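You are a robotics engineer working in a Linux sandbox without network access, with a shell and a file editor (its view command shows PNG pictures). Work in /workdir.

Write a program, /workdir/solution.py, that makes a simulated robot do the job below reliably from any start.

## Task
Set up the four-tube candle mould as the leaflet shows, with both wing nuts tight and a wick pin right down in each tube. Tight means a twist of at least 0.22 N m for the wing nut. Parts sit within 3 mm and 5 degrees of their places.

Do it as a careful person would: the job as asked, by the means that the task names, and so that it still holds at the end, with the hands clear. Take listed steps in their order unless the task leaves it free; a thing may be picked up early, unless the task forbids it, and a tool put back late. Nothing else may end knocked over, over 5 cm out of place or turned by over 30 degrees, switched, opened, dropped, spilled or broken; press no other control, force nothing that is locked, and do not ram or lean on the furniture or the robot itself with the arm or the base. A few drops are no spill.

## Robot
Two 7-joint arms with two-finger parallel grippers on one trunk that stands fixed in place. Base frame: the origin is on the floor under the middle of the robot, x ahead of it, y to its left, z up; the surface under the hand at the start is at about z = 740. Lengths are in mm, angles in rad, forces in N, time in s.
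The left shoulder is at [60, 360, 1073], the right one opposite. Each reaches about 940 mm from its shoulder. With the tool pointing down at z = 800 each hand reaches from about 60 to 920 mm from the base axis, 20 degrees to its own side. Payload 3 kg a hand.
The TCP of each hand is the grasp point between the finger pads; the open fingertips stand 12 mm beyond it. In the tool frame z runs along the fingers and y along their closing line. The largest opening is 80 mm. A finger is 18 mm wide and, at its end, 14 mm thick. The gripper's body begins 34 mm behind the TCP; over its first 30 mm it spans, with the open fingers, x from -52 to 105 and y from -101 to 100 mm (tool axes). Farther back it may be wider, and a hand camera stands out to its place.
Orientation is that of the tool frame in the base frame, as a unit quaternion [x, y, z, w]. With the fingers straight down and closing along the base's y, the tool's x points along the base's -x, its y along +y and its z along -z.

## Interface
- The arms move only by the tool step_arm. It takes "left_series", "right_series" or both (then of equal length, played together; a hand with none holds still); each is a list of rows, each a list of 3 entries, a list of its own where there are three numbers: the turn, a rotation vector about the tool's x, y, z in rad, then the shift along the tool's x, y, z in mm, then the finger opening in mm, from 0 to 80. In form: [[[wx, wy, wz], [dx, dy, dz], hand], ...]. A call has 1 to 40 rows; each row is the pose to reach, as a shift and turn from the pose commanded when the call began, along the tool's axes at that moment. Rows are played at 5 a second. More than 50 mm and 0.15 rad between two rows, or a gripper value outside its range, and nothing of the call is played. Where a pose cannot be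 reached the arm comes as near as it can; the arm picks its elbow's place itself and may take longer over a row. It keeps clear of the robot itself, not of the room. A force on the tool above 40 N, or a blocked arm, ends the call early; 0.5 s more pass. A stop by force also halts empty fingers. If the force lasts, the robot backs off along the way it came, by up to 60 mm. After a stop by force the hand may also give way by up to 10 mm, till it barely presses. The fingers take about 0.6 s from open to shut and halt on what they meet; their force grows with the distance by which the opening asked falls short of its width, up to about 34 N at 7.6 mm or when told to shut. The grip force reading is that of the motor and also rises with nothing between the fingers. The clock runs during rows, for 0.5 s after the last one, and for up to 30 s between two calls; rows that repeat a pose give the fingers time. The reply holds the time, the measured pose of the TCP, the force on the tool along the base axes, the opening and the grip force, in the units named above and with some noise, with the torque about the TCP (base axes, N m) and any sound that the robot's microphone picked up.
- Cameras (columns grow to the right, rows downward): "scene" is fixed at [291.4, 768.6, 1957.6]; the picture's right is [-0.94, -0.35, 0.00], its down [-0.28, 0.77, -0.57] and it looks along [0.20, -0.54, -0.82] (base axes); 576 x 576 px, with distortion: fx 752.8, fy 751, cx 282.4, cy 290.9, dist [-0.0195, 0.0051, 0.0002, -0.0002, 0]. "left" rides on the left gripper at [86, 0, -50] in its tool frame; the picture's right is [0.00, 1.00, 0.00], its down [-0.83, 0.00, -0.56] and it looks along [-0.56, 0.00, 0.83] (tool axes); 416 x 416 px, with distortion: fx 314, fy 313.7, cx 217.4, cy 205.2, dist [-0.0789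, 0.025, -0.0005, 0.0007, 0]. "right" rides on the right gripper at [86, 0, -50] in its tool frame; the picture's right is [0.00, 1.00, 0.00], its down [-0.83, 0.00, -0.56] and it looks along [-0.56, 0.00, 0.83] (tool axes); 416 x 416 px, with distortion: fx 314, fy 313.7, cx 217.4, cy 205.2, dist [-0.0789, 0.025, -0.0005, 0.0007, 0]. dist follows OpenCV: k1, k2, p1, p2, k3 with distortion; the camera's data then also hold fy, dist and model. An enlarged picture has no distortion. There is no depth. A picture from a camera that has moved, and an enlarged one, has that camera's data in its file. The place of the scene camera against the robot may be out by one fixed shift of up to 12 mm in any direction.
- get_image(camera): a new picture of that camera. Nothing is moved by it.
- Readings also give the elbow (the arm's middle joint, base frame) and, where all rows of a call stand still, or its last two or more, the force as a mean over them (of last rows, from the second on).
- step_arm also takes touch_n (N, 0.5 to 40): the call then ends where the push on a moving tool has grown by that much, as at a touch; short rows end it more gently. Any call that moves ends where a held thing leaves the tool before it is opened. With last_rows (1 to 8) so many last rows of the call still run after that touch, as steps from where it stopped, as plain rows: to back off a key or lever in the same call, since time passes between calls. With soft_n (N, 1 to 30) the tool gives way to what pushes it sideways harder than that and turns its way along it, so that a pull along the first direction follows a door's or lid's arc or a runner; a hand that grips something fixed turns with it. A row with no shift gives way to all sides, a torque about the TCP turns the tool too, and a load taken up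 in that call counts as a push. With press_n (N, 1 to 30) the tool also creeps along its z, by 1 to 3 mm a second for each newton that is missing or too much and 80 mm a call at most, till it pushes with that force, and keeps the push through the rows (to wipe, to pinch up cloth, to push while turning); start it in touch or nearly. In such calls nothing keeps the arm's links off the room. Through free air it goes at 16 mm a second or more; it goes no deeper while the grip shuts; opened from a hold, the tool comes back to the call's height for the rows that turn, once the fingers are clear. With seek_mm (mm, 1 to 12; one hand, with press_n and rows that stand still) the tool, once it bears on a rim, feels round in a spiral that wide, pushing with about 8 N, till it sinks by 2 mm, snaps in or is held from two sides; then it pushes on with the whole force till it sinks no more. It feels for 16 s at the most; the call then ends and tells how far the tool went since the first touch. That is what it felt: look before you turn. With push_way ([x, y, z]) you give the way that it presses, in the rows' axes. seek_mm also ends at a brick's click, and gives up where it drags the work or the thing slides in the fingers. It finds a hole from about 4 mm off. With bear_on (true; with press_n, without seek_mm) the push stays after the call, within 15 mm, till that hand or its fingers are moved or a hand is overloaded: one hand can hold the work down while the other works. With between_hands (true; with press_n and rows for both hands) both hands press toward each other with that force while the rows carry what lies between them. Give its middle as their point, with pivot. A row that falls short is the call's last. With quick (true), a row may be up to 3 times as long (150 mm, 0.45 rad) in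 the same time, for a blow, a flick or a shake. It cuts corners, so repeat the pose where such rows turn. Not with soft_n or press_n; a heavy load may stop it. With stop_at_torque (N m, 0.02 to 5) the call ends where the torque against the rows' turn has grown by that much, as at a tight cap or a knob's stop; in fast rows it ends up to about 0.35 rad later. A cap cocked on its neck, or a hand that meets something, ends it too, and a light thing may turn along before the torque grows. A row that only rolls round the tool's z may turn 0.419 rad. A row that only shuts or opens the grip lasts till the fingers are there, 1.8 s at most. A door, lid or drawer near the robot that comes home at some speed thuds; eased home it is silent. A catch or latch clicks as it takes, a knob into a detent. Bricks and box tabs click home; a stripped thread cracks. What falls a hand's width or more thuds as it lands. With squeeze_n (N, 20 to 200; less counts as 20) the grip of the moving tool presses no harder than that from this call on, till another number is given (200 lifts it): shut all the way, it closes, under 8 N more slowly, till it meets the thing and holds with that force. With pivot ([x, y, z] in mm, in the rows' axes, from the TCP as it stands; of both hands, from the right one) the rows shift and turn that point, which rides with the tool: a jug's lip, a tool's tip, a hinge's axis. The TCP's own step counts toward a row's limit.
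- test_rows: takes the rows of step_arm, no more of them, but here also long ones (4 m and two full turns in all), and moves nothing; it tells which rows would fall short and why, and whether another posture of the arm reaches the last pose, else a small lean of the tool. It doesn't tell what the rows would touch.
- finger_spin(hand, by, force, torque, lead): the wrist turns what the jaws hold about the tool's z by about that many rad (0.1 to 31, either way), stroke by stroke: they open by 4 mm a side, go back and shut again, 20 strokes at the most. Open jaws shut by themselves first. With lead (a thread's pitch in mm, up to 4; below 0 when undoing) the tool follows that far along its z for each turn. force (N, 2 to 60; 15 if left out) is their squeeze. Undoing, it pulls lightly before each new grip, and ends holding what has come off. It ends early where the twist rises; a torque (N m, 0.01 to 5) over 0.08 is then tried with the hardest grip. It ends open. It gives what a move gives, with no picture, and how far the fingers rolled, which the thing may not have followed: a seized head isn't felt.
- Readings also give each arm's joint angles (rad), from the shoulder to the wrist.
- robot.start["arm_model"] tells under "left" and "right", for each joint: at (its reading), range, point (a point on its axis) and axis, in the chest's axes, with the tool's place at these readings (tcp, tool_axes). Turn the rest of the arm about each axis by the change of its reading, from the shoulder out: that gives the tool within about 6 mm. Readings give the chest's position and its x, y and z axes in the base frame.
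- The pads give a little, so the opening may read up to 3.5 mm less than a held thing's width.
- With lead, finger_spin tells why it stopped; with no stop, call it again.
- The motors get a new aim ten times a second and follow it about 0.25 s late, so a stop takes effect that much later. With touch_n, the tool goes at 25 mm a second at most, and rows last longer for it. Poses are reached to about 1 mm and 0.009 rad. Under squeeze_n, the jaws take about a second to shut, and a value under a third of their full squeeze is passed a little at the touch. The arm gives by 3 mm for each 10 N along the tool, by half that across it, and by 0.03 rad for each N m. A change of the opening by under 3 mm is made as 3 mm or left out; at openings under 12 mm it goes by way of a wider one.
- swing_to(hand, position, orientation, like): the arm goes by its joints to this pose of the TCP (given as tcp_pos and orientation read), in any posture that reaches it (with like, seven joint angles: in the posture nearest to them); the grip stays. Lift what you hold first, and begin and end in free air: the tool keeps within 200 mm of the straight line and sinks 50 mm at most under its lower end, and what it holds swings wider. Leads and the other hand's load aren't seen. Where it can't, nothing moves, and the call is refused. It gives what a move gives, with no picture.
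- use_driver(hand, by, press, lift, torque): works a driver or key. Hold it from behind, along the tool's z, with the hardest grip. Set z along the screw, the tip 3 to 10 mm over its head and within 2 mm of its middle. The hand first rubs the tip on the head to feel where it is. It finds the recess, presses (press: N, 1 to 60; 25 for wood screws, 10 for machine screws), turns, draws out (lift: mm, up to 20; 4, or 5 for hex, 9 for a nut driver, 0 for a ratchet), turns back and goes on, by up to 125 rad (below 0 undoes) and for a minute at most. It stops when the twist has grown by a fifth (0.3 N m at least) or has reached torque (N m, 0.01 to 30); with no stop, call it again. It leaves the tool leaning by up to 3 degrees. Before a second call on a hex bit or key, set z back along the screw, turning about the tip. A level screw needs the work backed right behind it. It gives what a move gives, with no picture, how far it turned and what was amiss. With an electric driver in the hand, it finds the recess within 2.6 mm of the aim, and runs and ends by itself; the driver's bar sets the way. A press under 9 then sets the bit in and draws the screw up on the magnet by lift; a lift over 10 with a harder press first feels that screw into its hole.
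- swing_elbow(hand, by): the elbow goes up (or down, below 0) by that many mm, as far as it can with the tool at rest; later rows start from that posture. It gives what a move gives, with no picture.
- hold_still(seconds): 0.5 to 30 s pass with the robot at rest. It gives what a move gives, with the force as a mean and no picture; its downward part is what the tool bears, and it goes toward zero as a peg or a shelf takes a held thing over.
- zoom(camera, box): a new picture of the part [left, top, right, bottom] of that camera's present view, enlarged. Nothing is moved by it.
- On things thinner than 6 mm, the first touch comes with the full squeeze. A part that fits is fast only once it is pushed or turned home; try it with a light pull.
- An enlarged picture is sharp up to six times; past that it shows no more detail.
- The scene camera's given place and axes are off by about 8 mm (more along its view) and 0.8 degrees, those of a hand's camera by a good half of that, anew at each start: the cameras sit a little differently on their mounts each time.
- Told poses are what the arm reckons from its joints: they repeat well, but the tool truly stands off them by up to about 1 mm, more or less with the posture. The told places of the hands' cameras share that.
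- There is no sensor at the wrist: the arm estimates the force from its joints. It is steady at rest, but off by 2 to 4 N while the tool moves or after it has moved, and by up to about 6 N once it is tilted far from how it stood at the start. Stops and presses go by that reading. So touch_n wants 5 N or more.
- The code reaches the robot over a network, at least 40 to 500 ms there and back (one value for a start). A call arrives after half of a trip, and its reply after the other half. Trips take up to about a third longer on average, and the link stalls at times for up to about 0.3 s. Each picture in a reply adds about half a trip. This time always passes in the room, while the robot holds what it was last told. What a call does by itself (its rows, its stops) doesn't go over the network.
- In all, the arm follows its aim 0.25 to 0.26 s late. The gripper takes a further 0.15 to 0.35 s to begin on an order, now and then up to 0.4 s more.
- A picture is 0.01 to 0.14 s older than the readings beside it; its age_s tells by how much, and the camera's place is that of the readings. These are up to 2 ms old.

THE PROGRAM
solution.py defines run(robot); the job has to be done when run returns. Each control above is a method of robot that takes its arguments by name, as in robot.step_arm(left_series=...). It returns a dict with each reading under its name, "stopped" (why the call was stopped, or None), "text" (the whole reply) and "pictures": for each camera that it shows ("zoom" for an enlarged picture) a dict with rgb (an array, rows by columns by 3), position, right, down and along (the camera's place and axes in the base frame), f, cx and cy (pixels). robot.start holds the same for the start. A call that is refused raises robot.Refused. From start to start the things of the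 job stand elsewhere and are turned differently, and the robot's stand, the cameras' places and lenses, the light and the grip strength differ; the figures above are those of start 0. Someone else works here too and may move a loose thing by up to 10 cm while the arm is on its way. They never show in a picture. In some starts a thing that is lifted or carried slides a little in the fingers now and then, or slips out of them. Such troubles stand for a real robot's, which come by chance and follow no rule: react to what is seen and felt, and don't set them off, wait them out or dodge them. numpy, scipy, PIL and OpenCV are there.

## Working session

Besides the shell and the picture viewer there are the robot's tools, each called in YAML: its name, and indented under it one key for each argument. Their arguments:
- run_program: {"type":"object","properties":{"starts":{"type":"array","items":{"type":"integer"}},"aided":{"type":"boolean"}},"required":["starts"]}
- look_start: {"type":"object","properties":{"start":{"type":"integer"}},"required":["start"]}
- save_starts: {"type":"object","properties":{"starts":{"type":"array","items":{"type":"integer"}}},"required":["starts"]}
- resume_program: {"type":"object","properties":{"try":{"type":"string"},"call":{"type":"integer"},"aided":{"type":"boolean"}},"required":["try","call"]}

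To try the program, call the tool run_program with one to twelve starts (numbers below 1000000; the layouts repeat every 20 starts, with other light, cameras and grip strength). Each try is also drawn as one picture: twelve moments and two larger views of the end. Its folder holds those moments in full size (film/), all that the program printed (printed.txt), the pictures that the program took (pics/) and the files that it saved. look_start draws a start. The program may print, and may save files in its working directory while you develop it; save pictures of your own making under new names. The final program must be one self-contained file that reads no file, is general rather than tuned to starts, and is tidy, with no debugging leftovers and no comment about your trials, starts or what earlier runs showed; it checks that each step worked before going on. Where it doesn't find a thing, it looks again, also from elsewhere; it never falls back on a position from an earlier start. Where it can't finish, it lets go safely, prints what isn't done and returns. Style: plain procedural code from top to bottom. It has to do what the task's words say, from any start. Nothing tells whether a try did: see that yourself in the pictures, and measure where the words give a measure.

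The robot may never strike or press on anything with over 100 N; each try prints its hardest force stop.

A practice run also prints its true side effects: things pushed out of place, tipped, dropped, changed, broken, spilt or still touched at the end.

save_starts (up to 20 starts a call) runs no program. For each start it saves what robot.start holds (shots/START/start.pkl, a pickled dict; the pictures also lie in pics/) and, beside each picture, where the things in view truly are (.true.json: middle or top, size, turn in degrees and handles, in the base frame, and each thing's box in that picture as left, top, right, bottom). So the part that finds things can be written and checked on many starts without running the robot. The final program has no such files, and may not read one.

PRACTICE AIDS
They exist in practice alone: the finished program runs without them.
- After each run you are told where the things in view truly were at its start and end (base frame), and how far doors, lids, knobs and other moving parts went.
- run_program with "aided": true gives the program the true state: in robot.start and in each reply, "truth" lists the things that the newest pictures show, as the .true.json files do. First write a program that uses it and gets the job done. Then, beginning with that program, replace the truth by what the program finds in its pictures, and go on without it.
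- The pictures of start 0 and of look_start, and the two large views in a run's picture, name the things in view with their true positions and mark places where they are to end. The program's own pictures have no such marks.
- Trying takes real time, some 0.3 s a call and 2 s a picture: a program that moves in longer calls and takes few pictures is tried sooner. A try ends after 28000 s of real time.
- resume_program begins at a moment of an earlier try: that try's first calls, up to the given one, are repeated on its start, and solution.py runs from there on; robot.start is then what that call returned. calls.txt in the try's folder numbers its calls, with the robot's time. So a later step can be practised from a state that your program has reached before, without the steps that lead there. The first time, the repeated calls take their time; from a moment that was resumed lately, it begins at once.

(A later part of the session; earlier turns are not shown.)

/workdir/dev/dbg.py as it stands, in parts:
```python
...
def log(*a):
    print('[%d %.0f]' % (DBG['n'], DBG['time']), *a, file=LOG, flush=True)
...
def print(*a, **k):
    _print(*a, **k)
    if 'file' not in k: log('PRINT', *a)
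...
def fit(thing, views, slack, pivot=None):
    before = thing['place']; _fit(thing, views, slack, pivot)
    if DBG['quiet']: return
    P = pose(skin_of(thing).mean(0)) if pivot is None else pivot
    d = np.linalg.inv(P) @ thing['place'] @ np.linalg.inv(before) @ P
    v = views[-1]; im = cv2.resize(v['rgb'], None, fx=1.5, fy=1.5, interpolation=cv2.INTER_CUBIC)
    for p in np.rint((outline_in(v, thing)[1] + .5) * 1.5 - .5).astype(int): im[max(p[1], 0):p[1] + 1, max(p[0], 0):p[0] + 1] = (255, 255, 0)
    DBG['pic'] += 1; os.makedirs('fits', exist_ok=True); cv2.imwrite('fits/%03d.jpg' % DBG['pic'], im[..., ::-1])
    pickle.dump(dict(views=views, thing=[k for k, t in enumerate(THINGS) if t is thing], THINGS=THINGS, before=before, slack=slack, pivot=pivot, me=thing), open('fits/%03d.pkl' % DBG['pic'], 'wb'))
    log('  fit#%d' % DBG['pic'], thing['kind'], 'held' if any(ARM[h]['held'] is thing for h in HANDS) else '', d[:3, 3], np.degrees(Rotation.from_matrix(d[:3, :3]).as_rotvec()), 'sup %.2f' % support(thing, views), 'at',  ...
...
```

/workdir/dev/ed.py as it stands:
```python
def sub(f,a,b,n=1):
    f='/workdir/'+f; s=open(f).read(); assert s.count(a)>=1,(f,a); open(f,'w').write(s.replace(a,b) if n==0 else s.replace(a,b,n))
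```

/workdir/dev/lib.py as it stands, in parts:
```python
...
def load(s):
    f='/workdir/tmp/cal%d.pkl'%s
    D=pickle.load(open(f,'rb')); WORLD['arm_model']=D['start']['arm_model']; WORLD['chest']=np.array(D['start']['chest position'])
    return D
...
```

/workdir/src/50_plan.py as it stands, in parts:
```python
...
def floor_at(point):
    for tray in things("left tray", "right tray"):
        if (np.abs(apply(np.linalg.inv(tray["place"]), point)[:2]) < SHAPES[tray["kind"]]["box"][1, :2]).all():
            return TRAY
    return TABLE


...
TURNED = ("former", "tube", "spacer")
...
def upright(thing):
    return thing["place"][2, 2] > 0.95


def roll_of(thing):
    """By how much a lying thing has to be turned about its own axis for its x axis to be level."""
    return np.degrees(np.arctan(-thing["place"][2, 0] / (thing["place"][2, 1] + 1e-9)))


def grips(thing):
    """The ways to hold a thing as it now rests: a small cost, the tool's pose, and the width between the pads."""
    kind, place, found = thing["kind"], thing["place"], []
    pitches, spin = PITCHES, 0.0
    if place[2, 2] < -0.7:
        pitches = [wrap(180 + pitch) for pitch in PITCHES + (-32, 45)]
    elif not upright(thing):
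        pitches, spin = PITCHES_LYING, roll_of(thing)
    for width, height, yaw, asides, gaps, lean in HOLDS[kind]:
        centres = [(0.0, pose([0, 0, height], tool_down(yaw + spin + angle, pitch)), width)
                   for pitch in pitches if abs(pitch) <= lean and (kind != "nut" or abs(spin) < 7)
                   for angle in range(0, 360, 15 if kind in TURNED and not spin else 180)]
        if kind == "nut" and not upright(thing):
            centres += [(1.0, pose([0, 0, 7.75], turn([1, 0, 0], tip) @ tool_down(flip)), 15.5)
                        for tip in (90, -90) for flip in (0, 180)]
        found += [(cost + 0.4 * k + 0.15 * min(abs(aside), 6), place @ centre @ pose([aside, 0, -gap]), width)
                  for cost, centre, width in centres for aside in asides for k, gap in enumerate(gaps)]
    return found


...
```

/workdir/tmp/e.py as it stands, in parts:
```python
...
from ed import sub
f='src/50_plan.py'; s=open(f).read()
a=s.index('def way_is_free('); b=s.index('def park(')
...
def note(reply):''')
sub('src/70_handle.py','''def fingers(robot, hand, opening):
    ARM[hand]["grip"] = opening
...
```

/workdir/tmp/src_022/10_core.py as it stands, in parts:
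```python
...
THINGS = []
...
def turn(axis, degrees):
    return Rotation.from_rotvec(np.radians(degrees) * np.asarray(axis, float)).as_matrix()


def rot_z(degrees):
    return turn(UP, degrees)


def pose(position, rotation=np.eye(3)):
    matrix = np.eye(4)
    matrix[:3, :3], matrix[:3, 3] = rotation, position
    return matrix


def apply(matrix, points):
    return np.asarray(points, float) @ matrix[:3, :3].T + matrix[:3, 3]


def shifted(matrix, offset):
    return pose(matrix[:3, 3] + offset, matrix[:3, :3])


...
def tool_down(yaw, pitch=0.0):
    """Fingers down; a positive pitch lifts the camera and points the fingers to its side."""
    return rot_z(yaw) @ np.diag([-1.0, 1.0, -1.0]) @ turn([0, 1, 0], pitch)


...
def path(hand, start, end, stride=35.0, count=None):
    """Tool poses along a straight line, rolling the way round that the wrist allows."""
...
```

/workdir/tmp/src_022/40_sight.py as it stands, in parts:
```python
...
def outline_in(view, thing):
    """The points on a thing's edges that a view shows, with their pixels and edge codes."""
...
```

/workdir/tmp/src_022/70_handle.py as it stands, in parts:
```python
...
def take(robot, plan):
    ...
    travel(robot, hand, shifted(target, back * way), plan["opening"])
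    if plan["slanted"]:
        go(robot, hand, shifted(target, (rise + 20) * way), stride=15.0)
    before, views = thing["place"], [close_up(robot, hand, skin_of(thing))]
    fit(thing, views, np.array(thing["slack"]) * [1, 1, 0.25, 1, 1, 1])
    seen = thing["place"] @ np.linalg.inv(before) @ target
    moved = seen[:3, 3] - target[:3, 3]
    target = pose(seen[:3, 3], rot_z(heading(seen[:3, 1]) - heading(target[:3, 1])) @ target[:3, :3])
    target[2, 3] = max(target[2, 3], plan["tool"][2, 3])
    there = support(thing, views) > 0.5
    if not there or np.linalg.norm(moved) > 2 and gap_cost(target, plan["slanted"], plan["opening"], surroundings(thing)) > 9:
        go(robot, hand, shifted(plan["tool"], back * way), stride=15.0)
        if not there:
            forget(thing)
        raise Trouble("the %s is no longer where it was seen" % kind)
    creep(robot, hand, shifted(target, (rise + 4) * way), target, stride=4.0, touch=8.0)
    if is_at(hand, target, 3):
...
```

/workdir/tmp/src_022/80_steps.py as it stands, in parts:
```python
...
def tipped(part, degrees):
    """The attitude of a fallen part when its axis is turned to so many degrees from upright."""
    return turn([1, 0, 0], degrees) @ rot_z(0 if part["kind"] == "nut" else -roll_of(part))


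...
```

```bash
cd /workdir; for r in 017_start3:323 017_start5:346 019_start1:330 019_start12:374 019_start19:218; do d=${r%:*}; n=${r#*:}; echo == $d; grep -A16 -E "^\[$n [0-9]+\] TAKE nut" runs/$d/log.txt | grep -vE "swing_elbow|posture" | cut -c1-190 | head -13; done
```

```text
== 017_start3
[323 742] TAKE nut right cost 16.2 lean 10 yaw -31 slanted open 55 [ 409.4  -345.54  758.77] to rest [ 477.54 -261.99  747.87] tip 29
[327 759]   fit#98 nut  [0.51 1.04 0.19] [16.58 -9.01 -0.03] sup 0.76 at [ 427.77 -355.09  751.71]
[328 762] step_arm r {'touch_n': 8.0} pos [ 409.2 -346.5  758.5] F [-1.2  1.7  0.8] M [-0.01 -0.18  0.09] open 54.0 | 
[330 767]   width 40.1
[333 778]   fit#99 nut held [ 0.19 -1.77 -0.58] [ 0.09 -0.81 -0.86] sup 0.84 at [ 478.28 -259.98  781.09]
[334 781] step_arm r {'touch_n': 7.0} pos [ 480.5 -265.3  769.2] F [-0.4  1.4  0.3] M [ 0.04 -0.01 -0.05] open 39.9 | stopped in row 11 (right hand): touch
[334 781]   let go nut [ 477.17 -262.01  748.33] F [-0.4  1.4  0.3]
[336 784] TAKE nut right cost 0.8 lean 6 yaw -30  open 55 [ 477.63 -262.04  760.99] to seat
[340 797]   fit#100 nut  [-7.84  1.56  0.  ] [0.   0.   2.76] sup 0.85 at [ 469.78 -260.05  744.  ]
== 017_start5
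[346 913] TAKE nut right cost 12.6 lean 24 yaw 90  open 55 [354.   -86.68 757.08] to rest [356.   -69.56 743.25] tip 24
[349 932]   fit#102 nut  [ 1.2  -0.47 -0.82] [ 0.21 15.93 -3.01] sup 0.84 at [355.9  -73.06 747.51]
[350 936] step_arm r {'touch_n': 8.0} pos [357.7 -86.5 757.2] F [-0.1  0.   2.9] M [ 0.03 -0.14 -0.01] open 55.2 | 
[352 939]   width 39.5
[354 943]   fit#103 nut held [-1.18 -2.64 -0.44] [-0.83  0.57  0.39] sup 0.84 at [357.9  -68.04 775.03]
[355 946] step_arm r {'touch_n': 7.0} pos [354.2 -68.1 760.1] F [-1.8  0.9  1.5] M [ 0.   -0.08  0.01] open 39.5 | stopped in row 11 (right hand): touch
[355 946]   let go nut [356.65 -69.53 743.13] F [-1.8  0.9  1.5]
[357 949] TAKE nut right cost 1.1 lean 6 yaw 90  open 55 [356.   -69.46 756.99] to seat
[360 955]   fit#104 nut  [-3.15  5.71  0.  ] [0.   0.   0.78] sup 0.84 at [352.93 -63.81 740.  ]
[361 959] step_arm r {'touch_n': 8.0} pos [352.5 -64.  756.7] F [0.5 1.  1.9] M [-0.08 -0.09 -0.1 ] open 54.5 | 
== 019_start1
[330 819] TAKE nut right cost 11.9 lean 38 yaw 120  open 55 [ 467.2  -166.7   760.06] to rest [ 470.44 -170.    747.25] tip 24
[333 839]   fit#101 nut  [ 2.56  0.43 -0.21] [-7.82 13.16  0.37] sup 0.85 at [ 478.72 -181.74  752.44]
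[334 843] step_arm r {'touch_n': 8.0} pos [ 471.6 -165.2  759.8] F [0.  0.6 0. ] M [0.01 0.02 0.2 ] open 55.4 | 
[336 848]   width 40.0
[338 854]   fit#102 nut held [ 0.28 -2.24 -0.03] [-0.64 -0.31  1.28] sup 0.87 at [ 471.14 -168.53  779.53]
[339 858] step_arm r {'touch_n': 7.0} pos [ 469.5 -171.4  767.1] F [ 4.  -1.8  0.7] M [0.23 0.43 0.09] open 40.0 | stopped in row 11 (right hand): touch
[339 858]   let go nut [ 470.19 -169.3   747.68] F [ 4.  -1.8  0.7]
[341 863] TAKE nut left cost 4.4 lean 0 yaw -0  open 55 [ 470.44 -170.    761.  ] to seat
[346 892]   fit#103 nut  [ 4.32 -1.53  0.  ] [ 0.    0.   -1.48] sup 0.85 at [ 474.79 -171.42  744.  ]
[347 896] step_arm l {'touch_n': 8.0} pos [ 474.9 -171.1  760.7] F [-1.7  1.  -0.5] M [ 0.   -0.26  0.12] open 53.8 | 
[349 900]   width 41.3
[351 906] swing_to l {'hand': 'left', 'position': [474.8, -172.6, 937.7], 'like': [0.9096564338941358, 0.5235329112299241, -0.00014311544323884935, 1.6792914647250572, -0.0024839062575514465
[353 911]   fit#104 nut held [-0.12  0.2   0.14] [-0.08 -0.87  0.01] sup 0.75 at [709.56 188.97 933.77]
== 019_start12
[374 802] TAKE nut right cost 10.5 lean 17 yaw -56  open 55 [ 563.38 -213.71  760.15] to rest [ 582.35 -163.44  746.47] tip 18
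[376 818] swing_to r {'hand': 'right', 'position': [518.7, 153.1, 980.1], 'like': [0.8413877759458745, 0.5074618908659104, 3.8016907889316945e-05, 1.5929929391558555, 0.00020959298062168258,
[379 825]   fit#103 nut  [-0.88 -0.99 -0.8 ] [  4.9  -13.22   0.13] sup 0.84 at [ 572.57 -229.81  751.96]
[380 828] step_arm r {'touch_n': 8.0} pos [ 560.6 -215.1  760.6] F [ 0.7  0.3 -0.7] M [ 0.06  0.   -0.03] open 54.3 | 
[382 831]   width 40.0
[384 836] swing_to r {'hand': 'right', 'position': [560.3, -216.1, 883.3], 'like': [0.35897286230367026, 0.21429972484993232, -0.042048642759833485, 2.356063778342725, -0.5426693497588142, 0
[386 843]   fit#104 nut held [ 0.74 -1.76 -0.62] [ 1.2  -3.23  0.35] sup 0.89 at [ 584.22 -164.47  779.12]
[387 846] step_arm r {'touch_n': 7.0} pos [ 582.8 -160.5  773.1] F [ 0.5 -1.3  1.1] M [ 0.17  0.07 -0.07] open 40.0 | stopped in row 9 (right hand): touch
[387 846]   let go nut [ 582.74 -163.15  753.88] F [ 0.5 -1.3  1.1]
[389 849] TAKE nut left cost 4.3 lean 0 yaw 30  open 55 [ 582.35 -163.44  761.  ] to seat
[391 866] swing_to l {'hand': 'left', 'position': [329.7, 600.2, 1098.7], 'like': [-0.728657615818518, -0.6085264497426999, -8.100584590888004e-05, 2.579985533930225, 0.0017933692579704449, 
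[394 874]   fit#105 nut  [1.44 1.5  0.  ] [0.   0.   0.16] sup 0.88 at [ 583.8  -161.95  744.  ]
[395 878] step_arm l {'touch_n': 8.0} pos [ 583.6 -161.7  760.8] F [1.  0.5 2.4] M [ 0.06  0.1  -0.09] open 54.9 | 
== 019_start19
[218 552] TAKE nut right cost 11.8 lean 38 yaw 60  open 55 [ 464.8  -214.71  760.06] to rest [ 466.44 -218.    747.25] tip 24
[220 567] swing_to r {'hand': 'right', 'position': [456.3, -223.9, 873.3], 'like': [0.2815771820982825, 0.059466210914520534, 0.012428656338162637, 2.5651444153711966, 0.25735771287245096, 0
[223 573]   fit#70 nut  [-2.71  1.48 -1.45] [ -7.88 -12.98  -0.27] sup 0.87 at [ 452.87 -228.55  751.46]
[224 576] step_arm r {'touch_n': 8.0} pos [ 459.3 -212.4  760.3] F [ 2.4 -1.5  3.3] M [ 0.11  0.06 -0.08] open 55.4 | 
[226 579]   width 39.8
[228 587]   fit#71 nut held [0.62 2.61 0.26] [ 1.14 -1.36 -1.13] sup 0.87 at [ 467.07 -220.59  779.04]
[229 590] step_arm r {'touch_n': 7.0} pos [ 466.  -214.9  766.6] F [ 0.7 -0.9  1.6] M [-0.06 -0.01  0.06] open 39.8 | stopped in row 11 (right hand): touch
[229 590]   let go nut [ 466.1  -217.62  746.48] F [ 0.7 -0.9  1.6]
[231 593] TAKE nut right cost 1.1 lean 0 yaw -0  open 55 [ 466.44 -218.    761.  ] to seat
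[235 605]   fit#72 nut  [1.17 1.6  0.  ] [ 0.    0.   -0.15] sup 0.89 at [ 467.61 -216.4   744.  ]
[236 608] step_arm r {'touch_n': 8.0} pos [ 468.1 -215.9  761.3] F [-0.3 -2.8  0. ] M [ 0.32 -0.04  0.09] open 55.0 | 
[238 611]   width 41.3
[240 616]   fit#73 nut held [-0.51  0.28  0.12] [-0.09  0.3   0.38] sup 0.89 at [683.71 -49.46 934.68]
```

```bash
cd /workdir; sed -n 289,317p runs/022_start21/log.txt | grep -v swing_to | cut -c1-170; cat dev/fm.py
```

```text
[382 747] TAKE nut right cost 15.0 lean 24 yaw 62 slanted open 26 [ 424.23 -248.71  770.12] to rest [ 476.13 -184.17  751.99] tip 90
[391 778]   fit#99 nut  [ 0.42  0.71 -0.02] [ 1.36 -0.59  0.08] sup 0.82 at [ 430.72 -249.13  752.06]
[392 780] step_arm r {'touch_n': 8.0} pos [ 423.9 -248.2  770.3] F [-0.1  0.2  0.1] M [0.04 0.11 0.01] open 25.5 | 
[393 782]   shut 11.0
[394 785]   width 11.0
[398 790]   fit#100 nut held [-1.36 -0.66  0.73] [0.22 0.85 0.44] sup 0.85 at [ 476.46 -184.03  782.58]
[399 793] step_arm r {'touch_n': 7.0} pos [ 475.7 -176.8  770.4] F [-0.8  0.4 -0.6] M [-0.24  0.29  0.14] open 11.0 | stopped in row 11 (right hand): touch
[399 793]   let go nut [ 476.62 -184.14  751.18] F [-0.8  0.4 -0.6]
[409 806]   fit#101 nut  [-1.84 -0.15 -0.3 ] [ 0.85  0.38 16.48] sup 0.83 at [ 477.87 -183.52  751.85]
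[409 806]   fit#102 nut  [ 0.01  0.02 -0.  ] [ 0.04 -0.06  0.  ] sup 0.83 at [ 477.87 -183.52  751.86]
[409 806] TAKE nut right cost 5.9 lean 17 yaw 30  open 30 [ 472.82 -177.36  759.93] to rest [ 546.13 -182.17  751.99] tip 90
[413 828]   fit#103 nut  [0.22 0.41 0.1 ] [1.13 0.4  0.5 ] sup 0.82 at [ 478.16 -183.07  751.77]
[414 831] step_arm r {'touch_n': 8.0} pos [ 473.  -177.7  759.7] F [-0.1  0.4  0.7] M [-0.17  0.17  0.13] open 30.4 | 
[416 834]   width 15.2
[420 839]   fit#104 nut held [-1.07  0.61  3.42] [-0.52 -2.61  0.63] sup 0.34 at [ 547.16 -180.9   780.26]
[420 839]   fit#105 nut held [-6.14  0.6   9.63] [-0.52  6.34 -0.46] sup 0.33 at [ 550.66 -179.    773.52]
[420 839]   fit#106 nut held [-15.2    0.2   17.12] [15.42 10.89 -1.91] sup 0.40 at [ 559.5  -176.67  768.17]
[421 843] step_arm r {'touch_n': 7.0} pos [ 539.5 -176.9  759.6] F [ 0.  -0.1 -0.1] M [-0.13  0.12  0.06] open 15.2 | stopped in row 11 (right hand): touch
[421 843]   let go nut [ 546.41 -181.85  752.09] F [ 0.  -0.1 -0.1]
[423 846] PRINT Setback: the nut was put down unseen
import sys,cv2,glob,numpy as np
sys.path.insert(0,'/workdir/dev')
run=glob.glob('/workdir/runs/%s'%sys.argv[1])[0]; cols=int(sys.argv[2]); size=int(sys.argv[3]); ims=[]
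for a in sys.argv[4:]:
    for k in (range(int(a.split('-')[0]),int(a.split('-')[1])+1) if '-' in a else [int(a)]):
        im=cv2.imread('%s/fits/%03d.jpg'%(run,k))
        if im is None: continue
        im=cv2.resize(im,(size,size),interpolation=cv2.INTER_AREA); cv2.putText(im,str(k),(4,18),0,0.6,(0,255,255),2); ims.append(im)
while len(ims)%cols: ims.append(ims[0]*0)
cv2.imwrite('/workdir/tmp/a.png',np.vstack([np.hstack(ims[i:i+cols]) for i in range(0,len(ims),cols)]))
```

```bash
cd /workdir; python3 dev/fm.py 022_start21 3 400 99 100 102 103 104 106
```

```text
(no output)
```

View /workdir/tmp/a.png

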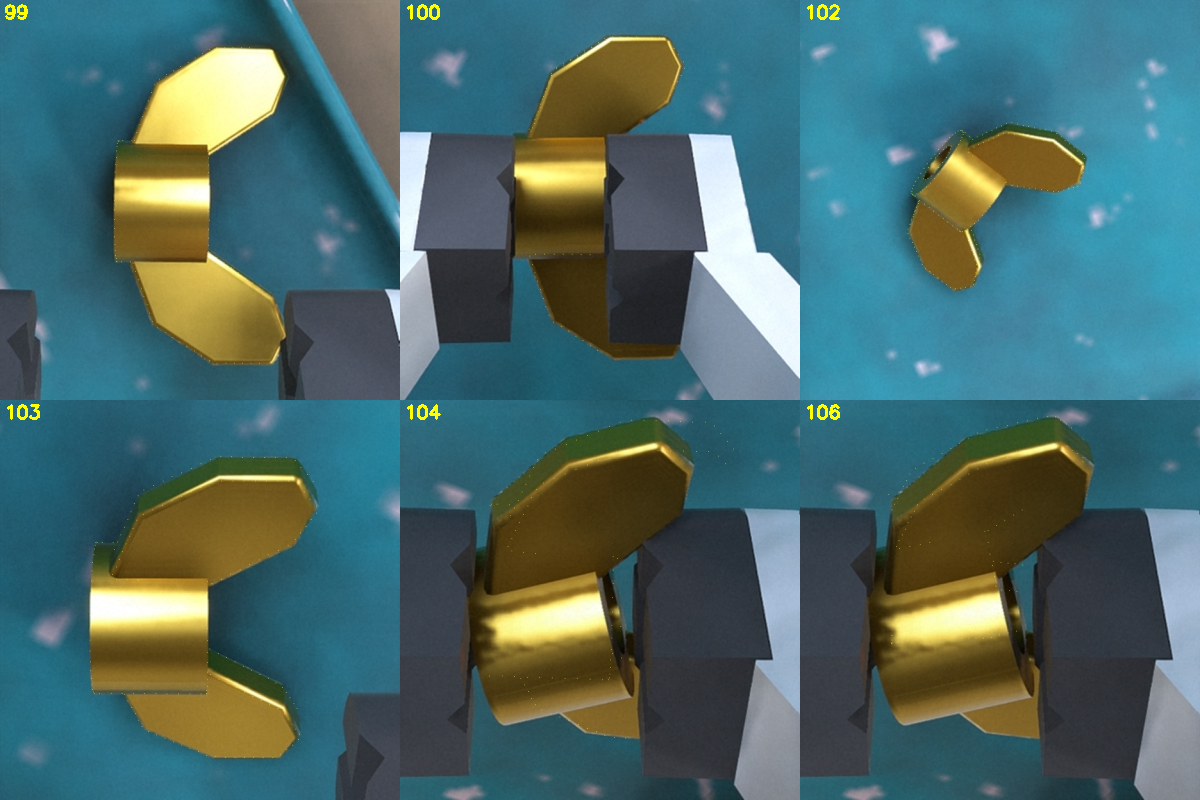

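```bash
cd /workdir; python3 - <<'EOF'
import sys; sys.path.insert(0,'dev')
from ed import sub
f='src/50_plan.py'
sub(f,'''def grips(thing):''','''def down_to_wing(tool):
    """A grip on a fallen nut's tips moved so that the fingers' lowest edge is at the wing that rests on the floor."""
    side = 1 if tool[2, 0] < 0 else -1
    edge = apply(tool, [2 * side, 0, 0])
    edge[2] = max(floor_at(edge) + 0.9, tool[2, 3] - 9)
    return shifted(tool, edge - apply(tool, [9 * side, 0, 12]))


def grips(thing):''')
sub(f,'''        centres = [(0.0, pose([0, 0, height], tool_down(yaw + spin + angle, pitch)), width)
                   for pitch in pitches if abs(pitch) <= lean and (kind != "nut" or abs(spin) < 7)
                   for angle in range(0, 360, 15 if kind in TURNED and not spin else 180)]
        if kind == "nut" and not upright(thing):
            centres += [(1.0, pose([0, 0, 7.75], turn([1, 0, 0], tip) @ tool_down(flip)), 15.5)
                        for tip in (90, -90) for flip in (0, 180)]
        found += [(cost + 0.4 * k + 0.15 * min(abs(aside), 6), place @ centre @ pose([aside, 0, -gap]), width)
                  for cost, centre, width in centres for aside in asides for k, gap in enumerate(gaps)]
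''','''        centres = [place @ pose([0, 0, height], tool_down(yaw + spin + angle, pitch))
                   for pitch in pitches if abs(pitch) <= lean
                   for angle in range(0, 360, 15 if kind in TURNED and not spin else 180)]
        if kind == "nut" and spin:
            return [(0.0, down_to_wing(centre), width) for centre in centres if abs(spin) < 23]
        found += [(0.4 * k + 0.15 * min(abs(aside), 6), centre @ pose([aside, 0, -gap]), width)
                  for centre in centres for aside in asides for k, gap in enumerate(gaps)]
''')
sub('src/80_steps.py','''rot_z(0 if part["kind"] == "nut" else -roll_of(part))''','''rot_z(-roll_of(part))''')
sub('src/70_handle.py','''    target[2, 3] = max(target[2, 3], plan["tool"][2, 3])''','''    target[2, 3] = max(target[2, 3] - 0.7, plan["tool"][2, 3])''')
EOF
sed -n 188,212p runs/022_start24/log.txt | cut -c1-520
```

```text
[237 569]   fit#64 frame  [ 0. -0.  0.] [ 0.  0. -0.] sup 0.24 at [478.64  21.5  740.  ]
[239 573] swing_to r {'hand': 'right'} pos [ 450.7 -110.6 1180.8] F [-1.4 -0.9  0. ] M [-0.03 -0.15 -0.13] open 16.4 | 
[240 575] swing_to r {'hand': 'right'} pos [ 329.6 -350.5 1330.7] F [ 0.7  1.1 -0.7] M [-0.13  0.14 -0.12] open 16.4 | 
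[243 580] swing_to l {'hand': 'left'} pos [ 457.5  205.2 1241.3] F [-0.2  0.1  1.6] M [ 0.03 -0.02  0.12] open 79.8 | 
[244 582] swing_to l {'hand': 'left'} pos [ 485.    20.9 1077.5] F [-1.6  1.   2.7] M [-0.18 -0.23  0.32] open 79.8 | 
[247 586] swing_to l {'hand': 'left'} pos [ 455.   86. 1070.] F [1.4 0.9 1.1] M [-0.1   0.06  0.08] open 79.8 | 
[250 590] swing_to l {'hand': 'left'} pos [ 489.    33.7 1076.9] F [ 1.3 -1.  -0.3] M [0.12 0.12 0.09] open 79.8 | 
[253 597] swing_to l {'hand': 'left'} pos [ 439.6  -34.  1069.9] F [-0.8 -1.2  1.6] M [ 0.23 -0.11  0.04] open 79.8 | 
[255 599] search frame 1 [([479, 18, 822], 0)]
[255 599] PRINT Setback: the mould was not where it had been seen
[256 631] hold_still r {'seconds': 1.5} pos [ 330.5 -349.5 1329.5] F [-1.7 -0.7  0. ] M [ 0.08 -0.29 -0.09] open 16.4 | 
[257 635] GO FAILED [ 450.09 -110.91 1180.48] miss [  1.18 -14.11 -16.38] [ 0.41 -1.31 -1.28] [ 0.13 -0.33  0.23  2.1   0.4   1.45  0.45] each, approached as far as the arm can: row 14 (row 14: the arm would meet the other arm; short by 21.0 mm and 0.035 rad) right joints allow a turn about the tool's z of: [1.745, -4.189] chest position: [0.1, -0.0, 1073.0] chest axes: [[1.0, 0.0001, -0.0001], [-0.0001, 1.0, 0.0], [0.0001, 0.0, 1.0]]
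[257 635] PRINT Setback: the right hand did not get through (out of reach)
[258 637] hold_still r {'seconds': 1.5} pos [ 449.  -128.7 1192.6] F [-1.8 -1.5  0.2] M [ 0.16 -0.33 -0.08] open 16.4 | 
[259 638] GO FAILED [ 443.34   -2.38 1087.73] miss [   2.59  -85.99 -139.96] [  3.64  -9.82 -13.43] [ 0.13 -0.33  0.23  2.1   0.4   1.45  0.45] ht hand out of reach, approached as far as the arm can: row 1 (row 1: the arm would meet the other arm; short by 16.0 mm and 0.035 rad) right joints allow a turn about the tool's z of: [1.745, -4.189] chest position: [0.0, -0.0, 1073.0] chest axes: [[1.0, 0.0, 0.0], [0.0, 1.0, 0.0], [0.0, 0.0, 1.0]]
[259 638] PRINT Setback: the right hand did not get through (out of reach)
[260 641] hold_still r {'seconds': 1.5} pos [ 449.1 -128.7 1192.6] F [-1.8 -1.3  0.2] M [ 0.15 -0.32 -0.08] open 16.4 | 
[261 643] swing_to r {'hand': 'right'} pos [ 512.4 -250.3 1040.5] F [ 1.1 -0.3 -1.2] M [-0.1   0.05 -0.02] open 16.4 | 
[262 646] swing_to r {'hand': 'right'} pos [ 503.  -282.3  912.7] F [ 1.   0.4 -0.7] M [0.01 0.   0.02] open 16.4 | 
[264 648]   fit#65 spacer held [-0.6   0.37 -0.04] [-0.26 -0.42 -0.05] sup 0.82 at [ 501.08 -283.16  775.46]
[265 651] step_arm r {'touch_n': 7.0} pos [ 503.3 -282.1  760.8] F [-1.5 -0.5 -0.5] M [ 0.07 -0.09  0.17] open 16.4 | stopped in row 11 (right hand): touch
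[265 651]   let go spacer [ 502.79 -282.92  743.16] F [-1.5 -0.5 -0.5]
[267 655] TAKE spacer right cost 11.9 lean 12 yaw -60 slanted open 32 [ 499.18 -277.33  759.21] to seat
[268 678] swing_to l {'hand': 'left'} pos [ 450.5  168.4 1224.8] F [0.9 0.5 0.2] M [-0.08  0.05  0.02] open 79.8 | 
[269 680] swing_to l {'hand': 'left'} pos [ 330.1  350.1 1329.9] F [-0.3 -0.4  0.4] M [ 0.13 -0.15 -0.01] open 79.8 | 
```

```bash
cd /workdir; sed -n 100,142p runs/022_start51/log.txt | grep -v swing_to | cut -c1-260
```

```text
[126 269]   fit#31 tube  [-0.08 -0.51  0.47] [0. 0. 0.] sup 0.87 at [520.59 414.88 744.47]
[127 273] step_arm l {'touch_n': 8.0} pos [520.8 414.7 842.1] F [ 0.3 -0.7  0.7] M [-0.02  0.21 -0.06] open 48.1 | 
[128 274]   shut 34.0
[129 276] step_arm l {} pos [520.1 415.3 875.8] F [-0.6 -1.2 -0.2] M [ 0.22  0.08 -0.1 ] open 20.5 | stopped in row 6 (left hand): the held thing left the tool; the commanded pose is now the measured one
[129 276] GO FAILED [520.59 414.88 875.47] miss [ 0.49  0.42 -0.33] [ 0.11 -0.11 -0.11] [ 0.02  0.11 -0.14  2.52  0.03  0.51 -0.14] t_elbow: [-103.0, -398.0, 1353.0] left joints allow a turn about the tool's z of: [3.491, -2.269] chest position: [0.2, -0.0, 10
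[129 276] PRINT Setback: the left hand did not get through (stopped in row 6 (left hand): the held thing left the tool; the commanded pose is now the measured one)
[130 278] hold_still r {'seconds': 1.5} pos [ 330.4 -350.7 1329.1] F [-0.1 -0.6 -1.5] M [ 0.12 -0.01  0.04] open 80.0 | 
[130 278]   let go tube [520.3 415.1 777.8] F [-0.5 -1.1  0. ]
[147 302] search tube 1 [([533, 363, 763], 88)]
[153 316]   fit#32 tube  [-0.72  0.22 -0.5 ] [1.29 0.01 1.68] sup 0.83 at [520.26 416.85 761.14]
[153 316]   fit#33 tube  [-0.01  0.   -0.01] [0.1  0.02 1.05] sup 0.84 at [520.25 416.86 761.14]
[153 316] TAKE tube left cost 0.3 lean 0 yaw -30  open 48 [675.84 318.58 838.  ] to seat
[157 323]   fit#34 tube  [-1.24  0.2   0.36] [0. 0. 0.] sup 0.83 at [674.6  318.78 740.36]
[158 326] step_arm l {'touch_n': 8.0} pos [674.8 318.4 839. ] F [ 1.2 -1.4  1.4] M [ 0.26  0.35 -0.04] open 47.7 | 
[159 328]   shut 33.6
[160 330]   width 33.1
[164 337]   fit#35 tube held [-3.16 -0.08  3.75] [0.69 3.15 0.65] sup 0.61 at [620.29 141.37 804.2 ]
[164 337]   fit#36 frame  [0.18 0.53 0.24] [ 0.    0.   -0.01] sup 0.79 at [574.78  75.8  740.24]
[166 339]   fit#37 tube held [ 1.62 -0.58 -1.75] [-0.01 -1.8  -0.29] sup 0.60 at [619.93 137.42 791.84]
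[166 339]   fit#38 frame  [-0.19  0.14  0.06] [ 0.  0. -0.] sup 0.79 at [574.58  75.95 740.06]
[167 341] step_arm l {'touch_n': 7.0} pos [622.4 140.7 890.4] F [ 0.  -1.6  0.6] M [ 0.    0.12 -0.03] open 33.1 | stopped in row 4 (left hand): touch
[168 359] step_arm l {'press_n': 10, 'seek_mm': 2.5} pos [622.5 139.  877. ] F [0.  1.  6.2] M [-0.14  0.21 -0.17] open 33.1 | the left tool went since the first touch: [-0.3, -2.2, -2.2]
[169 376] step_arm l {'press_n': 10, 'seek_mm': 2.5} pos [622.  141.8 875.1] F [ 0.1 -2.9  9.3] M [ 0.04  0.21 -0.01] open 33.1 | the left tool went since the first touch: [-0.7, 2.7, -2.1]
[170 377] PRINT Setback: the tube did not go in
[171 380] hold_still r {'seconds': 1.5} pos [ 330.4 -350.7 1329.1] F [ 0.1 -0.3 -2.3] M [0.04 0.13 0.01] open 80.0 | 
[175 384]   fit#39 tube held [-3.19  0.24  0.2 ] [-0.16  3.72  1.14] sup 0.60 at [621.14 142.05 808.51]
[175 384]   fit#40 frame  [-0.19  0.48 -0.12] [0. 0. 0.] sup 0.77 at [574.4   76.43 739.88]
[177 387]   fit#41 tube held [-3.13 -0.12  3.33] [-0.11  3.09  0.18] sup 0.52 at [620.71 141.13 784.86]
[177 387]   fit#42 tube held [ 2.66 -0.01 12.59] [-0.01 -2.63 -0.52] sup 0.84 at [617.82 137.   775.58]
[177 387]   fit#43 frame  [ 0.17 -0.09  0.04] [0. 0. 0.] sup 0.81 at [574.57  76.34 740.04]
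[178 391] step_arm l {'touch_n': 7.0} pos [622.4 141.4 875.2] F [ 0.2 -1.2  1.8] M [0.06 0.22 0.09] open 33.1 | stopped in row 14 (left hand): touch
```

```bash
cd /workdir; sed -n 176,188p runs/022_start24/log.txt | grep -v swing_to | cut -c1-200; grep -nE "above 40|overload|blocked|N \(" runs/022_start24/log.txt | cut -c1-400 | head; for s in 22 28; do grep -B14 -A12 "Setback" runs/022_start$s/log.txt | grep -v swing_to | cut -c1-190; done; python3 dev/fm.py 022_start24 3 400 62 63 64
```

```text
[220 524] CHECKPOINT spacer 125
[220 524] TAKE spacer right cost 8.9 lean 32 yaw 120 slanted open 32 [ 502.01 -281.82  761.1 ] to seat
[227 549]   fit#60 spacer  [ 0.08 -0.56 -0.39] [0. 0. 0.] sup 0.90 at [ 502.54 -283.16  743.61]
[228 553] step_arm r {'touch_n': 8.0} pos [ 502.8 -282.5  761.3] F [-0.6  0.8  0.4] M [-0.08 -0.04  0.05] open 31.8 | 
[230 557]   width 16.4
[235 566]   fit#61 spacer held [-0.31  0.63 -0.03] [0.11 0.24 0.14] sup 0.86 at [384.82  99.83 934.48]
[235 566]   fit#62 frame  [-1.51  2.17 -0.25] [0.   0.   0.03] sup 0.46 at [478.64  21.5  739.75]
[237 569]   fit#63 spacer held [ 0.44 -0.18 -0.04] [-0.08  0.03  0.15] sup 0.85 at [382.45 101.69 915.54]
[237 569]   fit#64 frame  [ 0. -0.  0.] [ 0.  0. -0.] sup 0.24 at [478.64  21.5  740.  ]
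442:[624 1453] step_arm r {'touch_n': 7.0} pos [ 456.8 -218.5  767.1] F [ 0.3 -0.3 -0.2] M [0.06 0.07 0.04] open 11.5 | stops so far: 1, the hardest at 40 N stopped in row 11 (right hand): the force on the tool passed its limit at 40 N (the readings are from after the stop); the commanded pose is now the measured one
[539 1203]   fit#134 pin  [-0.07  0.   -0.28] [-0.62  0.68  0.09] sup 0.80 at [ 629.5  -367.71  751.74]
[540 1207] step_arm r {'touch_n': 8.0} pos [ 615.5 -392.7  765.3] F [-2.4  2.7  2.8] M [-0.61 -0.53 -0.04] open 18.2 | 
[541 1208]   shut 1.6
[542 1210]   width 1.6
[546 1218]   fit#135 pin held [-0. -0. -0.] [-0.  0. -0.] sup 0.00 at [ 447.74 -256.44  785.02]
[546 1218]   fit#136 pin held [ 0. -0.  0.] [ 0. -0.  0.] sup 0.00 at [ 447.74 -256.44  785.02]
[546 1218]   fit#137 pin held [-0. -0. -0.] [-0.  0. -0.] sup 0.00 at [ 447.74 -256.44  785.02]
[546 1218]   fit#138 pin held [ 0. -0.  0.] [ 0. -0.  0.] sup 0.00 at [ 447.74 -256.44  785.02]
[546 1218]   fit#139 pin held [-0. -0. -0.] [-0.  0. -0.] sup 0.00 at [ 447.74 -256.44  785.02]
[546 1218]   fit#140 pin held [ 0. -0.  0.] [ 0. -0.  0.] sup 0.00 at [ 447.74 -256.44  785.02]
[547 1222] step_arm r {'touch_n': 7.0} pos [ 474.5 -272.4  760.7] F [0.4 2.  2.6] M [-0.52 -0.16  0.12] open 1.6 | 
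[547 1222]   let go pin [ 448.44 -257.33  750.98] F [0.4 2.  2.6]
[549 1225] PRINT Setback: the pin was put down unseen
[550 1228] hold_still r {'seconds': 1.5} pos [ 474.1 -272.5  797.6] F [ 0.1  1.3 -1.4] M [-0.3  -0.18  0.18] open 11.6 | 
[566 1256] search pin 1 [([486, -280, 749], 87)]
[572 1275]   fit#141 pin  [-0.51 -0.38 -1.17] [-0.31  0.2  12.94] sup 0.77 at [ 449.28 -255.72  749.85]
[572 1275]   fit#142 pin  [-0.   -0.05  0.01] [0.01 0.02 0.63] sup 0.77 at [ 449.27 -255.72  749.8 ]
[530 1109] TAKE pin right cost 6.4 lean 8 yaw 134  open 27 [ 727.12 -363.06  755.05] to rest [487.47   5.95 880.28] tip 0
[534 1122]   fit#132 pin  [ 0.12 -0.38 -0.99] [ 1.68 -3.22  0.18] sup 0.81 at [ 710.36 -346.15  745.86]
[535 1125] step_arm r {'touch_n': 8.0} pos [ 726.5 -364.1  755.1] F [-0.6 -1.1  1.8] M [ 0.16  0.07 -0.05] open 26.9 | 
[537 1128]   width 11.5
[543 1140]   fit#133 pin held [ 0. -0.  0.] [-0.  -0.  -1.9] sup 0.54 at [ 488.84    5.41 1023.74]
[543 1140]   fit#134 pin held [ 2.16 -0.15 -1.74] [ 0.88 -6.2   0.04] sup 0.46 at [ 484.83    5.46 1025.46]
[543 1140]   fit#135 pin held [ 0. -0.  0.] [-0.  -0.  -1.9] sup 0.54 at [ 488.84    5.41 1023.74]
[543 1140]   fit#136 pin held [ 3.52 -0.41 -2.65] [-0.89 -5.73 -0.47] sup 0.45 at [ 484.43    5.14 1027.  ]
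[543 1140]   fit#137 pin held [ 0. -0.  0.] [-0.  -0.  -1.9] sup 0.54 at [ 488.84    5.41 1023.74]
[543 1140]   fit#138 pin held [-6.65 -0.34  4.69] [ -3.11 -14.41   0.39] sup 0.24 at [ 485.91    5.15 1015.07]
[543 1140] PRINT Setback: the pin does not sit in the fingers as it should
[544 1144] hold_still r {'seconds': 1.5} pos [ 480.7    4.3 1048.1] F [0.8 1.7 3.5] M [-0.15  0.5   0.23] open 11.5 | 
[548 1148]   fit#139 pin held [-0. -0.  0.] [ 0.    0.   -6.07] sup 0.52 at [ 487.2     5.99 1024.79]
[548 1148]   fit#140 pin held [ 0.83  0.27 -0.63] [ 0.79 -3.8  -0.18] sup 0.60 at [ 485.12    5.66 1025.26]
[549 1158] step_arm r {'touch_n': 7.0} pos [479.8   4.2 903.5] F [ 2.1 -0.4  2.8] M [-0.23  0.51  0.37] open 11.5 | 
[549 1158]   let go pin [487.     5.74 879.98] F [ 2.1 -0.4  2.8]
[551 1162] TAKE pin left cost 0.6 lean 0 yaw 4  open 27 [487.47   5.95 908.28] to seat
```

View /workdir/tmp/a.png

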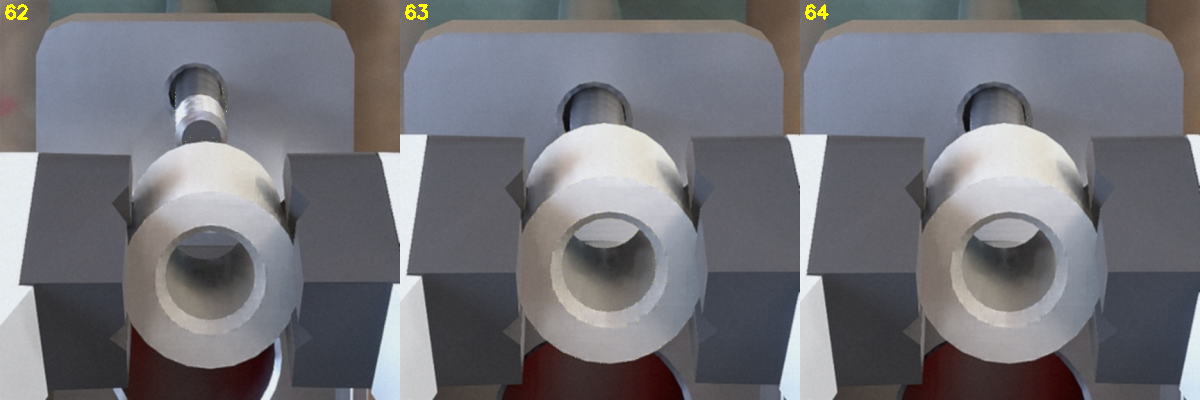

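```bash
cd /workdir; cat src/40_sight.py
```

```text
# ---------------------------------------------------------------- seeing things

# Each colour's span of log(red / green), of log(blue / green) and of log(brightness / the picture's usual one).
COLOURS = {"red": ((0.45, 9), (-0.25, 9), (-9, 9)), "green": ((-0.36, -0.03), (-0.13, 0.11), (-9, 0.4)),
           "brass": ((0.0, 0.5), (-9, -0.36), (-9, 9)), "wood": ((0.04, 0.3), (-0.42, -0.12), (0.2, 9)),
           "dark": ((-0.2, 0.14), (0.0, 0.28), (-9, 0.0)), "white": ((-0.16, 0.12), (-0.1, 0.17), (0.3, 9)),
           "grey": ((-0.17, 0.11), (-0.05, 0.22), (-0.3, 9)), "teal": ((-9, -0.38), (-0.1, 9), (-9, 9)),
           "steel": ((-0.6, 0.2), (-0.08, 0.3), (-9, 9))}


def things(*kinds):
    return [thing for thing in THINGS if thing["kind"] in kinds]


def middle_of(thing):
    return apply(thing["place"], SHAPES[thing["kind"]]["box"].mean(0))


def skin_of(thing):
    return apply(thing["place"], SHAPES[thing["kind"]]["skin"])


def carry_parts(thing):
    """The parts that sit in a thing, if it is the frame, moved along to where that is."""
    parts = [part for part in THINGS if "seat" in part and thing["kind"] == "frame"]
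    for part in parts:
        part["place"] = thing["place"] @ part["seat"]
    return parts


def unhidden(points, eye, screens):
    """Which points an eye sees past the given things."""
    steps = np.r_[0.7:30:1.0, 30:220:2.5]
    ways, seen = unit(eye - points), np.ones(len(points), bool)
    for screen in screens:
        low, high = SHAPES[screen["kind"]]["box"]
        near = np.linalg.norm(np.cross(middle_of(screen) - points, ways), axis=1) < np.linalg.norm(high - low) / 2
        samples = apply(np.linalg.inv(screen["place"]), points[near, None] + ways[near, None] * steps[:, None])
        solid = ((samples > low) & (samples < high)).all(-1)
        solid[solid] = solid_at(SHAPES[screen["kind"]]["pieces"], samples[solid])
        seen[near] &= ~solid.any(1)
    return seen


def edges_of(thing, eye):
    """Points on a thing's edges and outline as an eye would have them, and the directions there."""
    form, place = SHAPES[thing["kind"]], thing["place"]
    curves = [piece_edges(piece, form["spacing"], apply(np.linalg.inv(place), eye)) for piece in form["pieces"]]
    points, ways = (np.concatenate(column) for column in zip(*curves))
    return apply(place, points), ways @ place[:3, :3].T


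def shown(view, thing, points):
    """Which of a thing's points a view shows; a view with a focus shows only what is near that."""
    seen = in_sight(view, project(view, points))
    if "focus" in view:
        seen &= np.linalg.norm(points - view["focus"], axis=1) < view["reach"]
    screens = [thing] + [other for other in THINGS if other is not thing]
    seen[seen] = unhidden(points[seen], view["camera"][:3, 3], screens)
    return seen


def edge_map(image, blur, power):
    """Edge strength at each pixel as a vector at twice the gradient's angle; power 1 levels all strong edges."""
    smooth = cv2.GaussianBlur(image.astype(np.float32), (0, 0), blur)
    gx, gy = cv2.Scharr(smooth, cv2.CV_32F, 1, 0), cv2.Scharr(smooth, cv2.CV_32F, 0, 1)
    xx, yy, xy = (gx * gx).sum(-1), (gy * gy).sum(-1), (gx * gy).sum(-1)
    grain = 4 * np.percentile(np.append((xx + yy)[xx + yy > 0], np.float32(1)), 35)
    return np.stack([xx - yy, 2 * xy], -1) / grain / ((xx + yy) / grain + 1)[..., None] ** power


def edge_codes(ways):
    """What edge_map gives on an edge that runs along each of these flat directions."""
    x, y = np.moveaxis(unit(ways), -1, 0)
    return np.stack([y * y - x * x, -2 * x * y], -1)


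def colour_map(view, colour):
    """How surely each pixel has a colour, from 0 to 1."""
    red, green, blue = np.moveaxis(np.log(cv2.GaussianBlur(view["rgb"].astype(np.float32), (0, 0), 0.7) + 4), -1, 0)
    light = np.logaddexp(np.logaddexp(red, green), blue)
    sureness = np.ones_like(red)
    for value, (low, high), soft in zip((red - green, blue - green, light - np.median(light)), COLOURS[colour],
                                        (0.06, 0.06, 0.2)):
        sureness *= np.clip(np.minimum(value - low, high - value) / soft + 0.5, 0, 1)
    return sureness


def look_up(image, pixels):
    """An image's values at rows of pixels."""
    return cv2.remap(image, pixels.astype(np.float32), None, cv2.INTER_LINEAR)


def outline_in(view, thing):
    """The points on a thing's edges that a view shows, with their pixels and edge codes."""
    curves = [edges_of(part, view["camera"][:3, 3]) for part in [thing] + carry_parts(thing)]
    points, ways = (np.concatenate(column) for column in zip(*curves))
    seen = shown(view, thing, points)
    pixels = project(view, points[seen])
    return points[seen], pixels, edge_codes(project(view, points[seen] + 0.1 * ways[seen]) - pixels)


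def nudge(step, pivot):
    """The motion by a shift in mm and a turn in degrees, both given in the frame of the pivot."""
    return pivot @ pose(step[:3], turn(step[3:], 1.0)) @ np.linalg.inv(pivot)


def fit(thing, views, slack, pivot=None):
    """Move a thing's place a little, till its edges lie on those in the pictures.

    slack is how far it is likely to be off along and round the pivot's axes, by default level ones at its middle.
    """
    random = np.random.default_rng(0)
    pivot = pose(skin_of(thing).mean(0)) if pivot is None else pivot
    slack, start = np.array(slack, float), thing["place"]
    mean = np.zeros(6)
    for share, runs in ((1.0, 2), (0.45, 3), (0.08, 1)):
        base, terms = mean, []
        for view in views:
            points, pixels, codes = outline_in(view, thing)
            if len(points) > 8:
                slopes = np.stack([project(view, apply(nudge(0.1 * step, pivot), points)) - pixels
                                   for step in np.eye(6)]) / 0.1
                reach = share * np.sqrt(((slack[:, None, None] * slopes) ** 2).sum(0).mean())
                kept = slice(None, None, len(points) * len(views) // 1200 + 1)
                terms.append((edge_map(view["rgb"], np.clip(reach / 5, 0.9, 3.5), 0.85), pixels[kept], codes[kept],
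                              slopes[:, kept]))
        if not terms:
            return

        def merit(trials):
            total = sum(np.einsum("tpc,pc->t", look_up(edges, pixels + np.tensordot(trials - base, slopes, 1)), codes)
                        for edges, pixels, codes, slopes in terms)
            return np.log(np.maximum(total, 1e-3)) - 0.004 * ((trials / (slack + 1e-9)) ** 2).sum(1)

        ends = [base]
        for _ in range(runs):
            mean, spread = base, np.diag(share * slack)
            for _ in range(7):
                trials = mean + random.normal(size=(250, 6)) @ spread
                best = trials[np.argsort(-merit(trials))[:20]]
                spread = np.linalg.qr((best - 0.5 * best[0] - 0.5 * best.mean(0)) / np.sqrt(20), mode="r")
                mean = 0.5 * best[0] + 0.5 * best.mean(0)
            ends.append(mean)
        mean = ends[np.argmax(merit(np.array(ends)))]
        thing["place"] = nudge(mean, pivot) @ start


def support(thing, views):
    """How well the pictures bear out a thing's edges where it is thought to be, from 0 to 1."""
    values = [np.zeros(5)]
    for view in views:
        _, pixels, codes = outline_in(view, thing)
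        if len(pixels):
            values.append((look_up(edge_map(view["rgb"], 0.9, 1.0), pixels[None])[0] * codes).sum(-1))
    return np.concatenate(values).mean()


def colour_share(thing, views):
    """How much of a thing's visible surface has its colour in the pictures."""
    colours, shares = SHAPES[thing["kind"]]["colours"], []
    for colour in set(colours) - {"any"}:
        skin = skin_of(thing)[colours == colour]
        skin, values = skin[::len(skin) // 200 + 1], [np.zeros(1)]
        for view in views:
            pixels = project(view, skin[shown(view, thing, skin)])
            if len(pixels):
                values.append(look_up(colour_map(view, colour), pixels[None])[0])
        shares.append(np.concatenate(values).mean())
    return np.mean(shares)
```

```bash
cd /workdir; export OMP_NUM_THREADS=1 OPENBLAS_NUM_THREADS=1; cat > dev/t_cnt.py <<'EOF'
import sys; sys.path.insert(0,'dev')
from lib import *
import re
o=[]
for lg in sorted(glob.glob('runs/02[02]*/log.txt')):
    for m in re.finditer(r'fit#(\d+) frame  \[(.*?)\].*sup (\S+)',open(lg).read()):
        S=pickle.load(open(lg.replace('log.txt','fits/%03d.pkl'%int(m[1])),'rb'))
        v=S['views'][0]
        if v.get('reach')!=14: continue
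        THINGS[:]=S['THINGS']; me=S['me']; me['place']=S['before']
        o.append((len(outline_in(v,me)[0]),float(m[3]),round(float(np.linalg.norm(np.array(m[2].split(),float))),1)))
print(sorted(o)[:40], np.percentile([a for a,_,_ in o],[25,50,75]))
EOF
python3 dev/t_cnt.py; python3 dev/fm.py 022_start28 3 420 133 134 140; sed -n 432,443p runs/022_start24/log.txt | grep -v swing_to | cut -c1-200
```

```text
[(4, 0.24, 0.0), (13, 0.57, 0.2), (22, 0.62, 0.3), (23, 0.6, 0.4), (26, 0.46, 2.7), (26, 0.5, 0.4), (26, 0.58, 0.5), (28, 0.61, 0.4), (28, 0.65, 0.1), (28, 0.68, 0.2), (29, 0.52, 0.4), (29, 0.56, 0.3), (29, 0.57, 0.6), (29, 0.62, 0.3), (29, 0.62, 0.6), (30, 0.68, 0.2), (30, 0.7, 0.3), (31, 0.53, 0.3), (31, 0.59, 1.4), (31, 0.62, 0.3), (31, 0.65, 0.2), (31, 0.66, 0.3), (31, 0.68, 0.3), (31, 0.68, 0.6), (31, 0.68, 1.8), (31, 0.69, 0.9), (31, 0.75, 0.2), (32, 0.49, 0.4), (32, 0.55, 2.1), (32, 0.56, 1.4), (32, 0.59, 2.0), (32, 0.61, 0.5), (32, 0.62, 0.5), (32, 0.63, 0.3), (32, 0.63, 1.0), (32, 0.64, 0.2), (32, 0.65, 0.2), (32, 0.65, 1.1), (32, 0.65, 2.3), (32, 0.66, 2.0)] [ 31.  32. 112.]
[612 1417]   fit#133 nut  [ 1.64 -1.94 -0.3 ] [ -0.43   0.42 -15.11] sup 0.84 at [ 452.75 -222.86  750.05]
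[612 1417]   fit#134 nut  [ 0.01 -0.03  0.01] [-0.01 -0.02 -0.06] sup 0.84 at [ 452.76 -222.85  750.02]
[612 1417] TAKE nut right cost 8.4 lean 24 yaw 120  open 26 [ 457.25 -218.74  766.12] to rest [ 450.65 -216.    751.99] tip 90
[616 1437]   fit#135 nut  [-0.29 -0.41  0.56] [-0.04 -1.24 -0.33] sup 0.84 at [ 452.45 -223.21  750.41]
[617 1440] step_arm r {'touch_n': 8.0} pos [ 456.9 -219.   766.3] F [-0.7  0.   0.8] M [-0.13 -0.17  0.09] open 26.2 | 
[619 1444]   width 11.5
[623 1449]   fit#136 nut held [-0.11  0.23 -0.36] [-1.08 -0.61 -0.3 ] sup 0.83 at [ 450.08 -215.95  784.57]
[624 1453] step_arm r {'touch_n': 7.0} pos [ 456.8 -218.5  767.1] F [ 0.3 -0.3 -0.2] M [0.06 0.07 0.04] open 11.5 | stops so far: 1, the hardest at 40 N stopped in row 11 (right hand): the force on th
[624 1453]   let go nut [ 450.55 -215.37  751.58] F [ 0.3 -0.3 -0.2]
```

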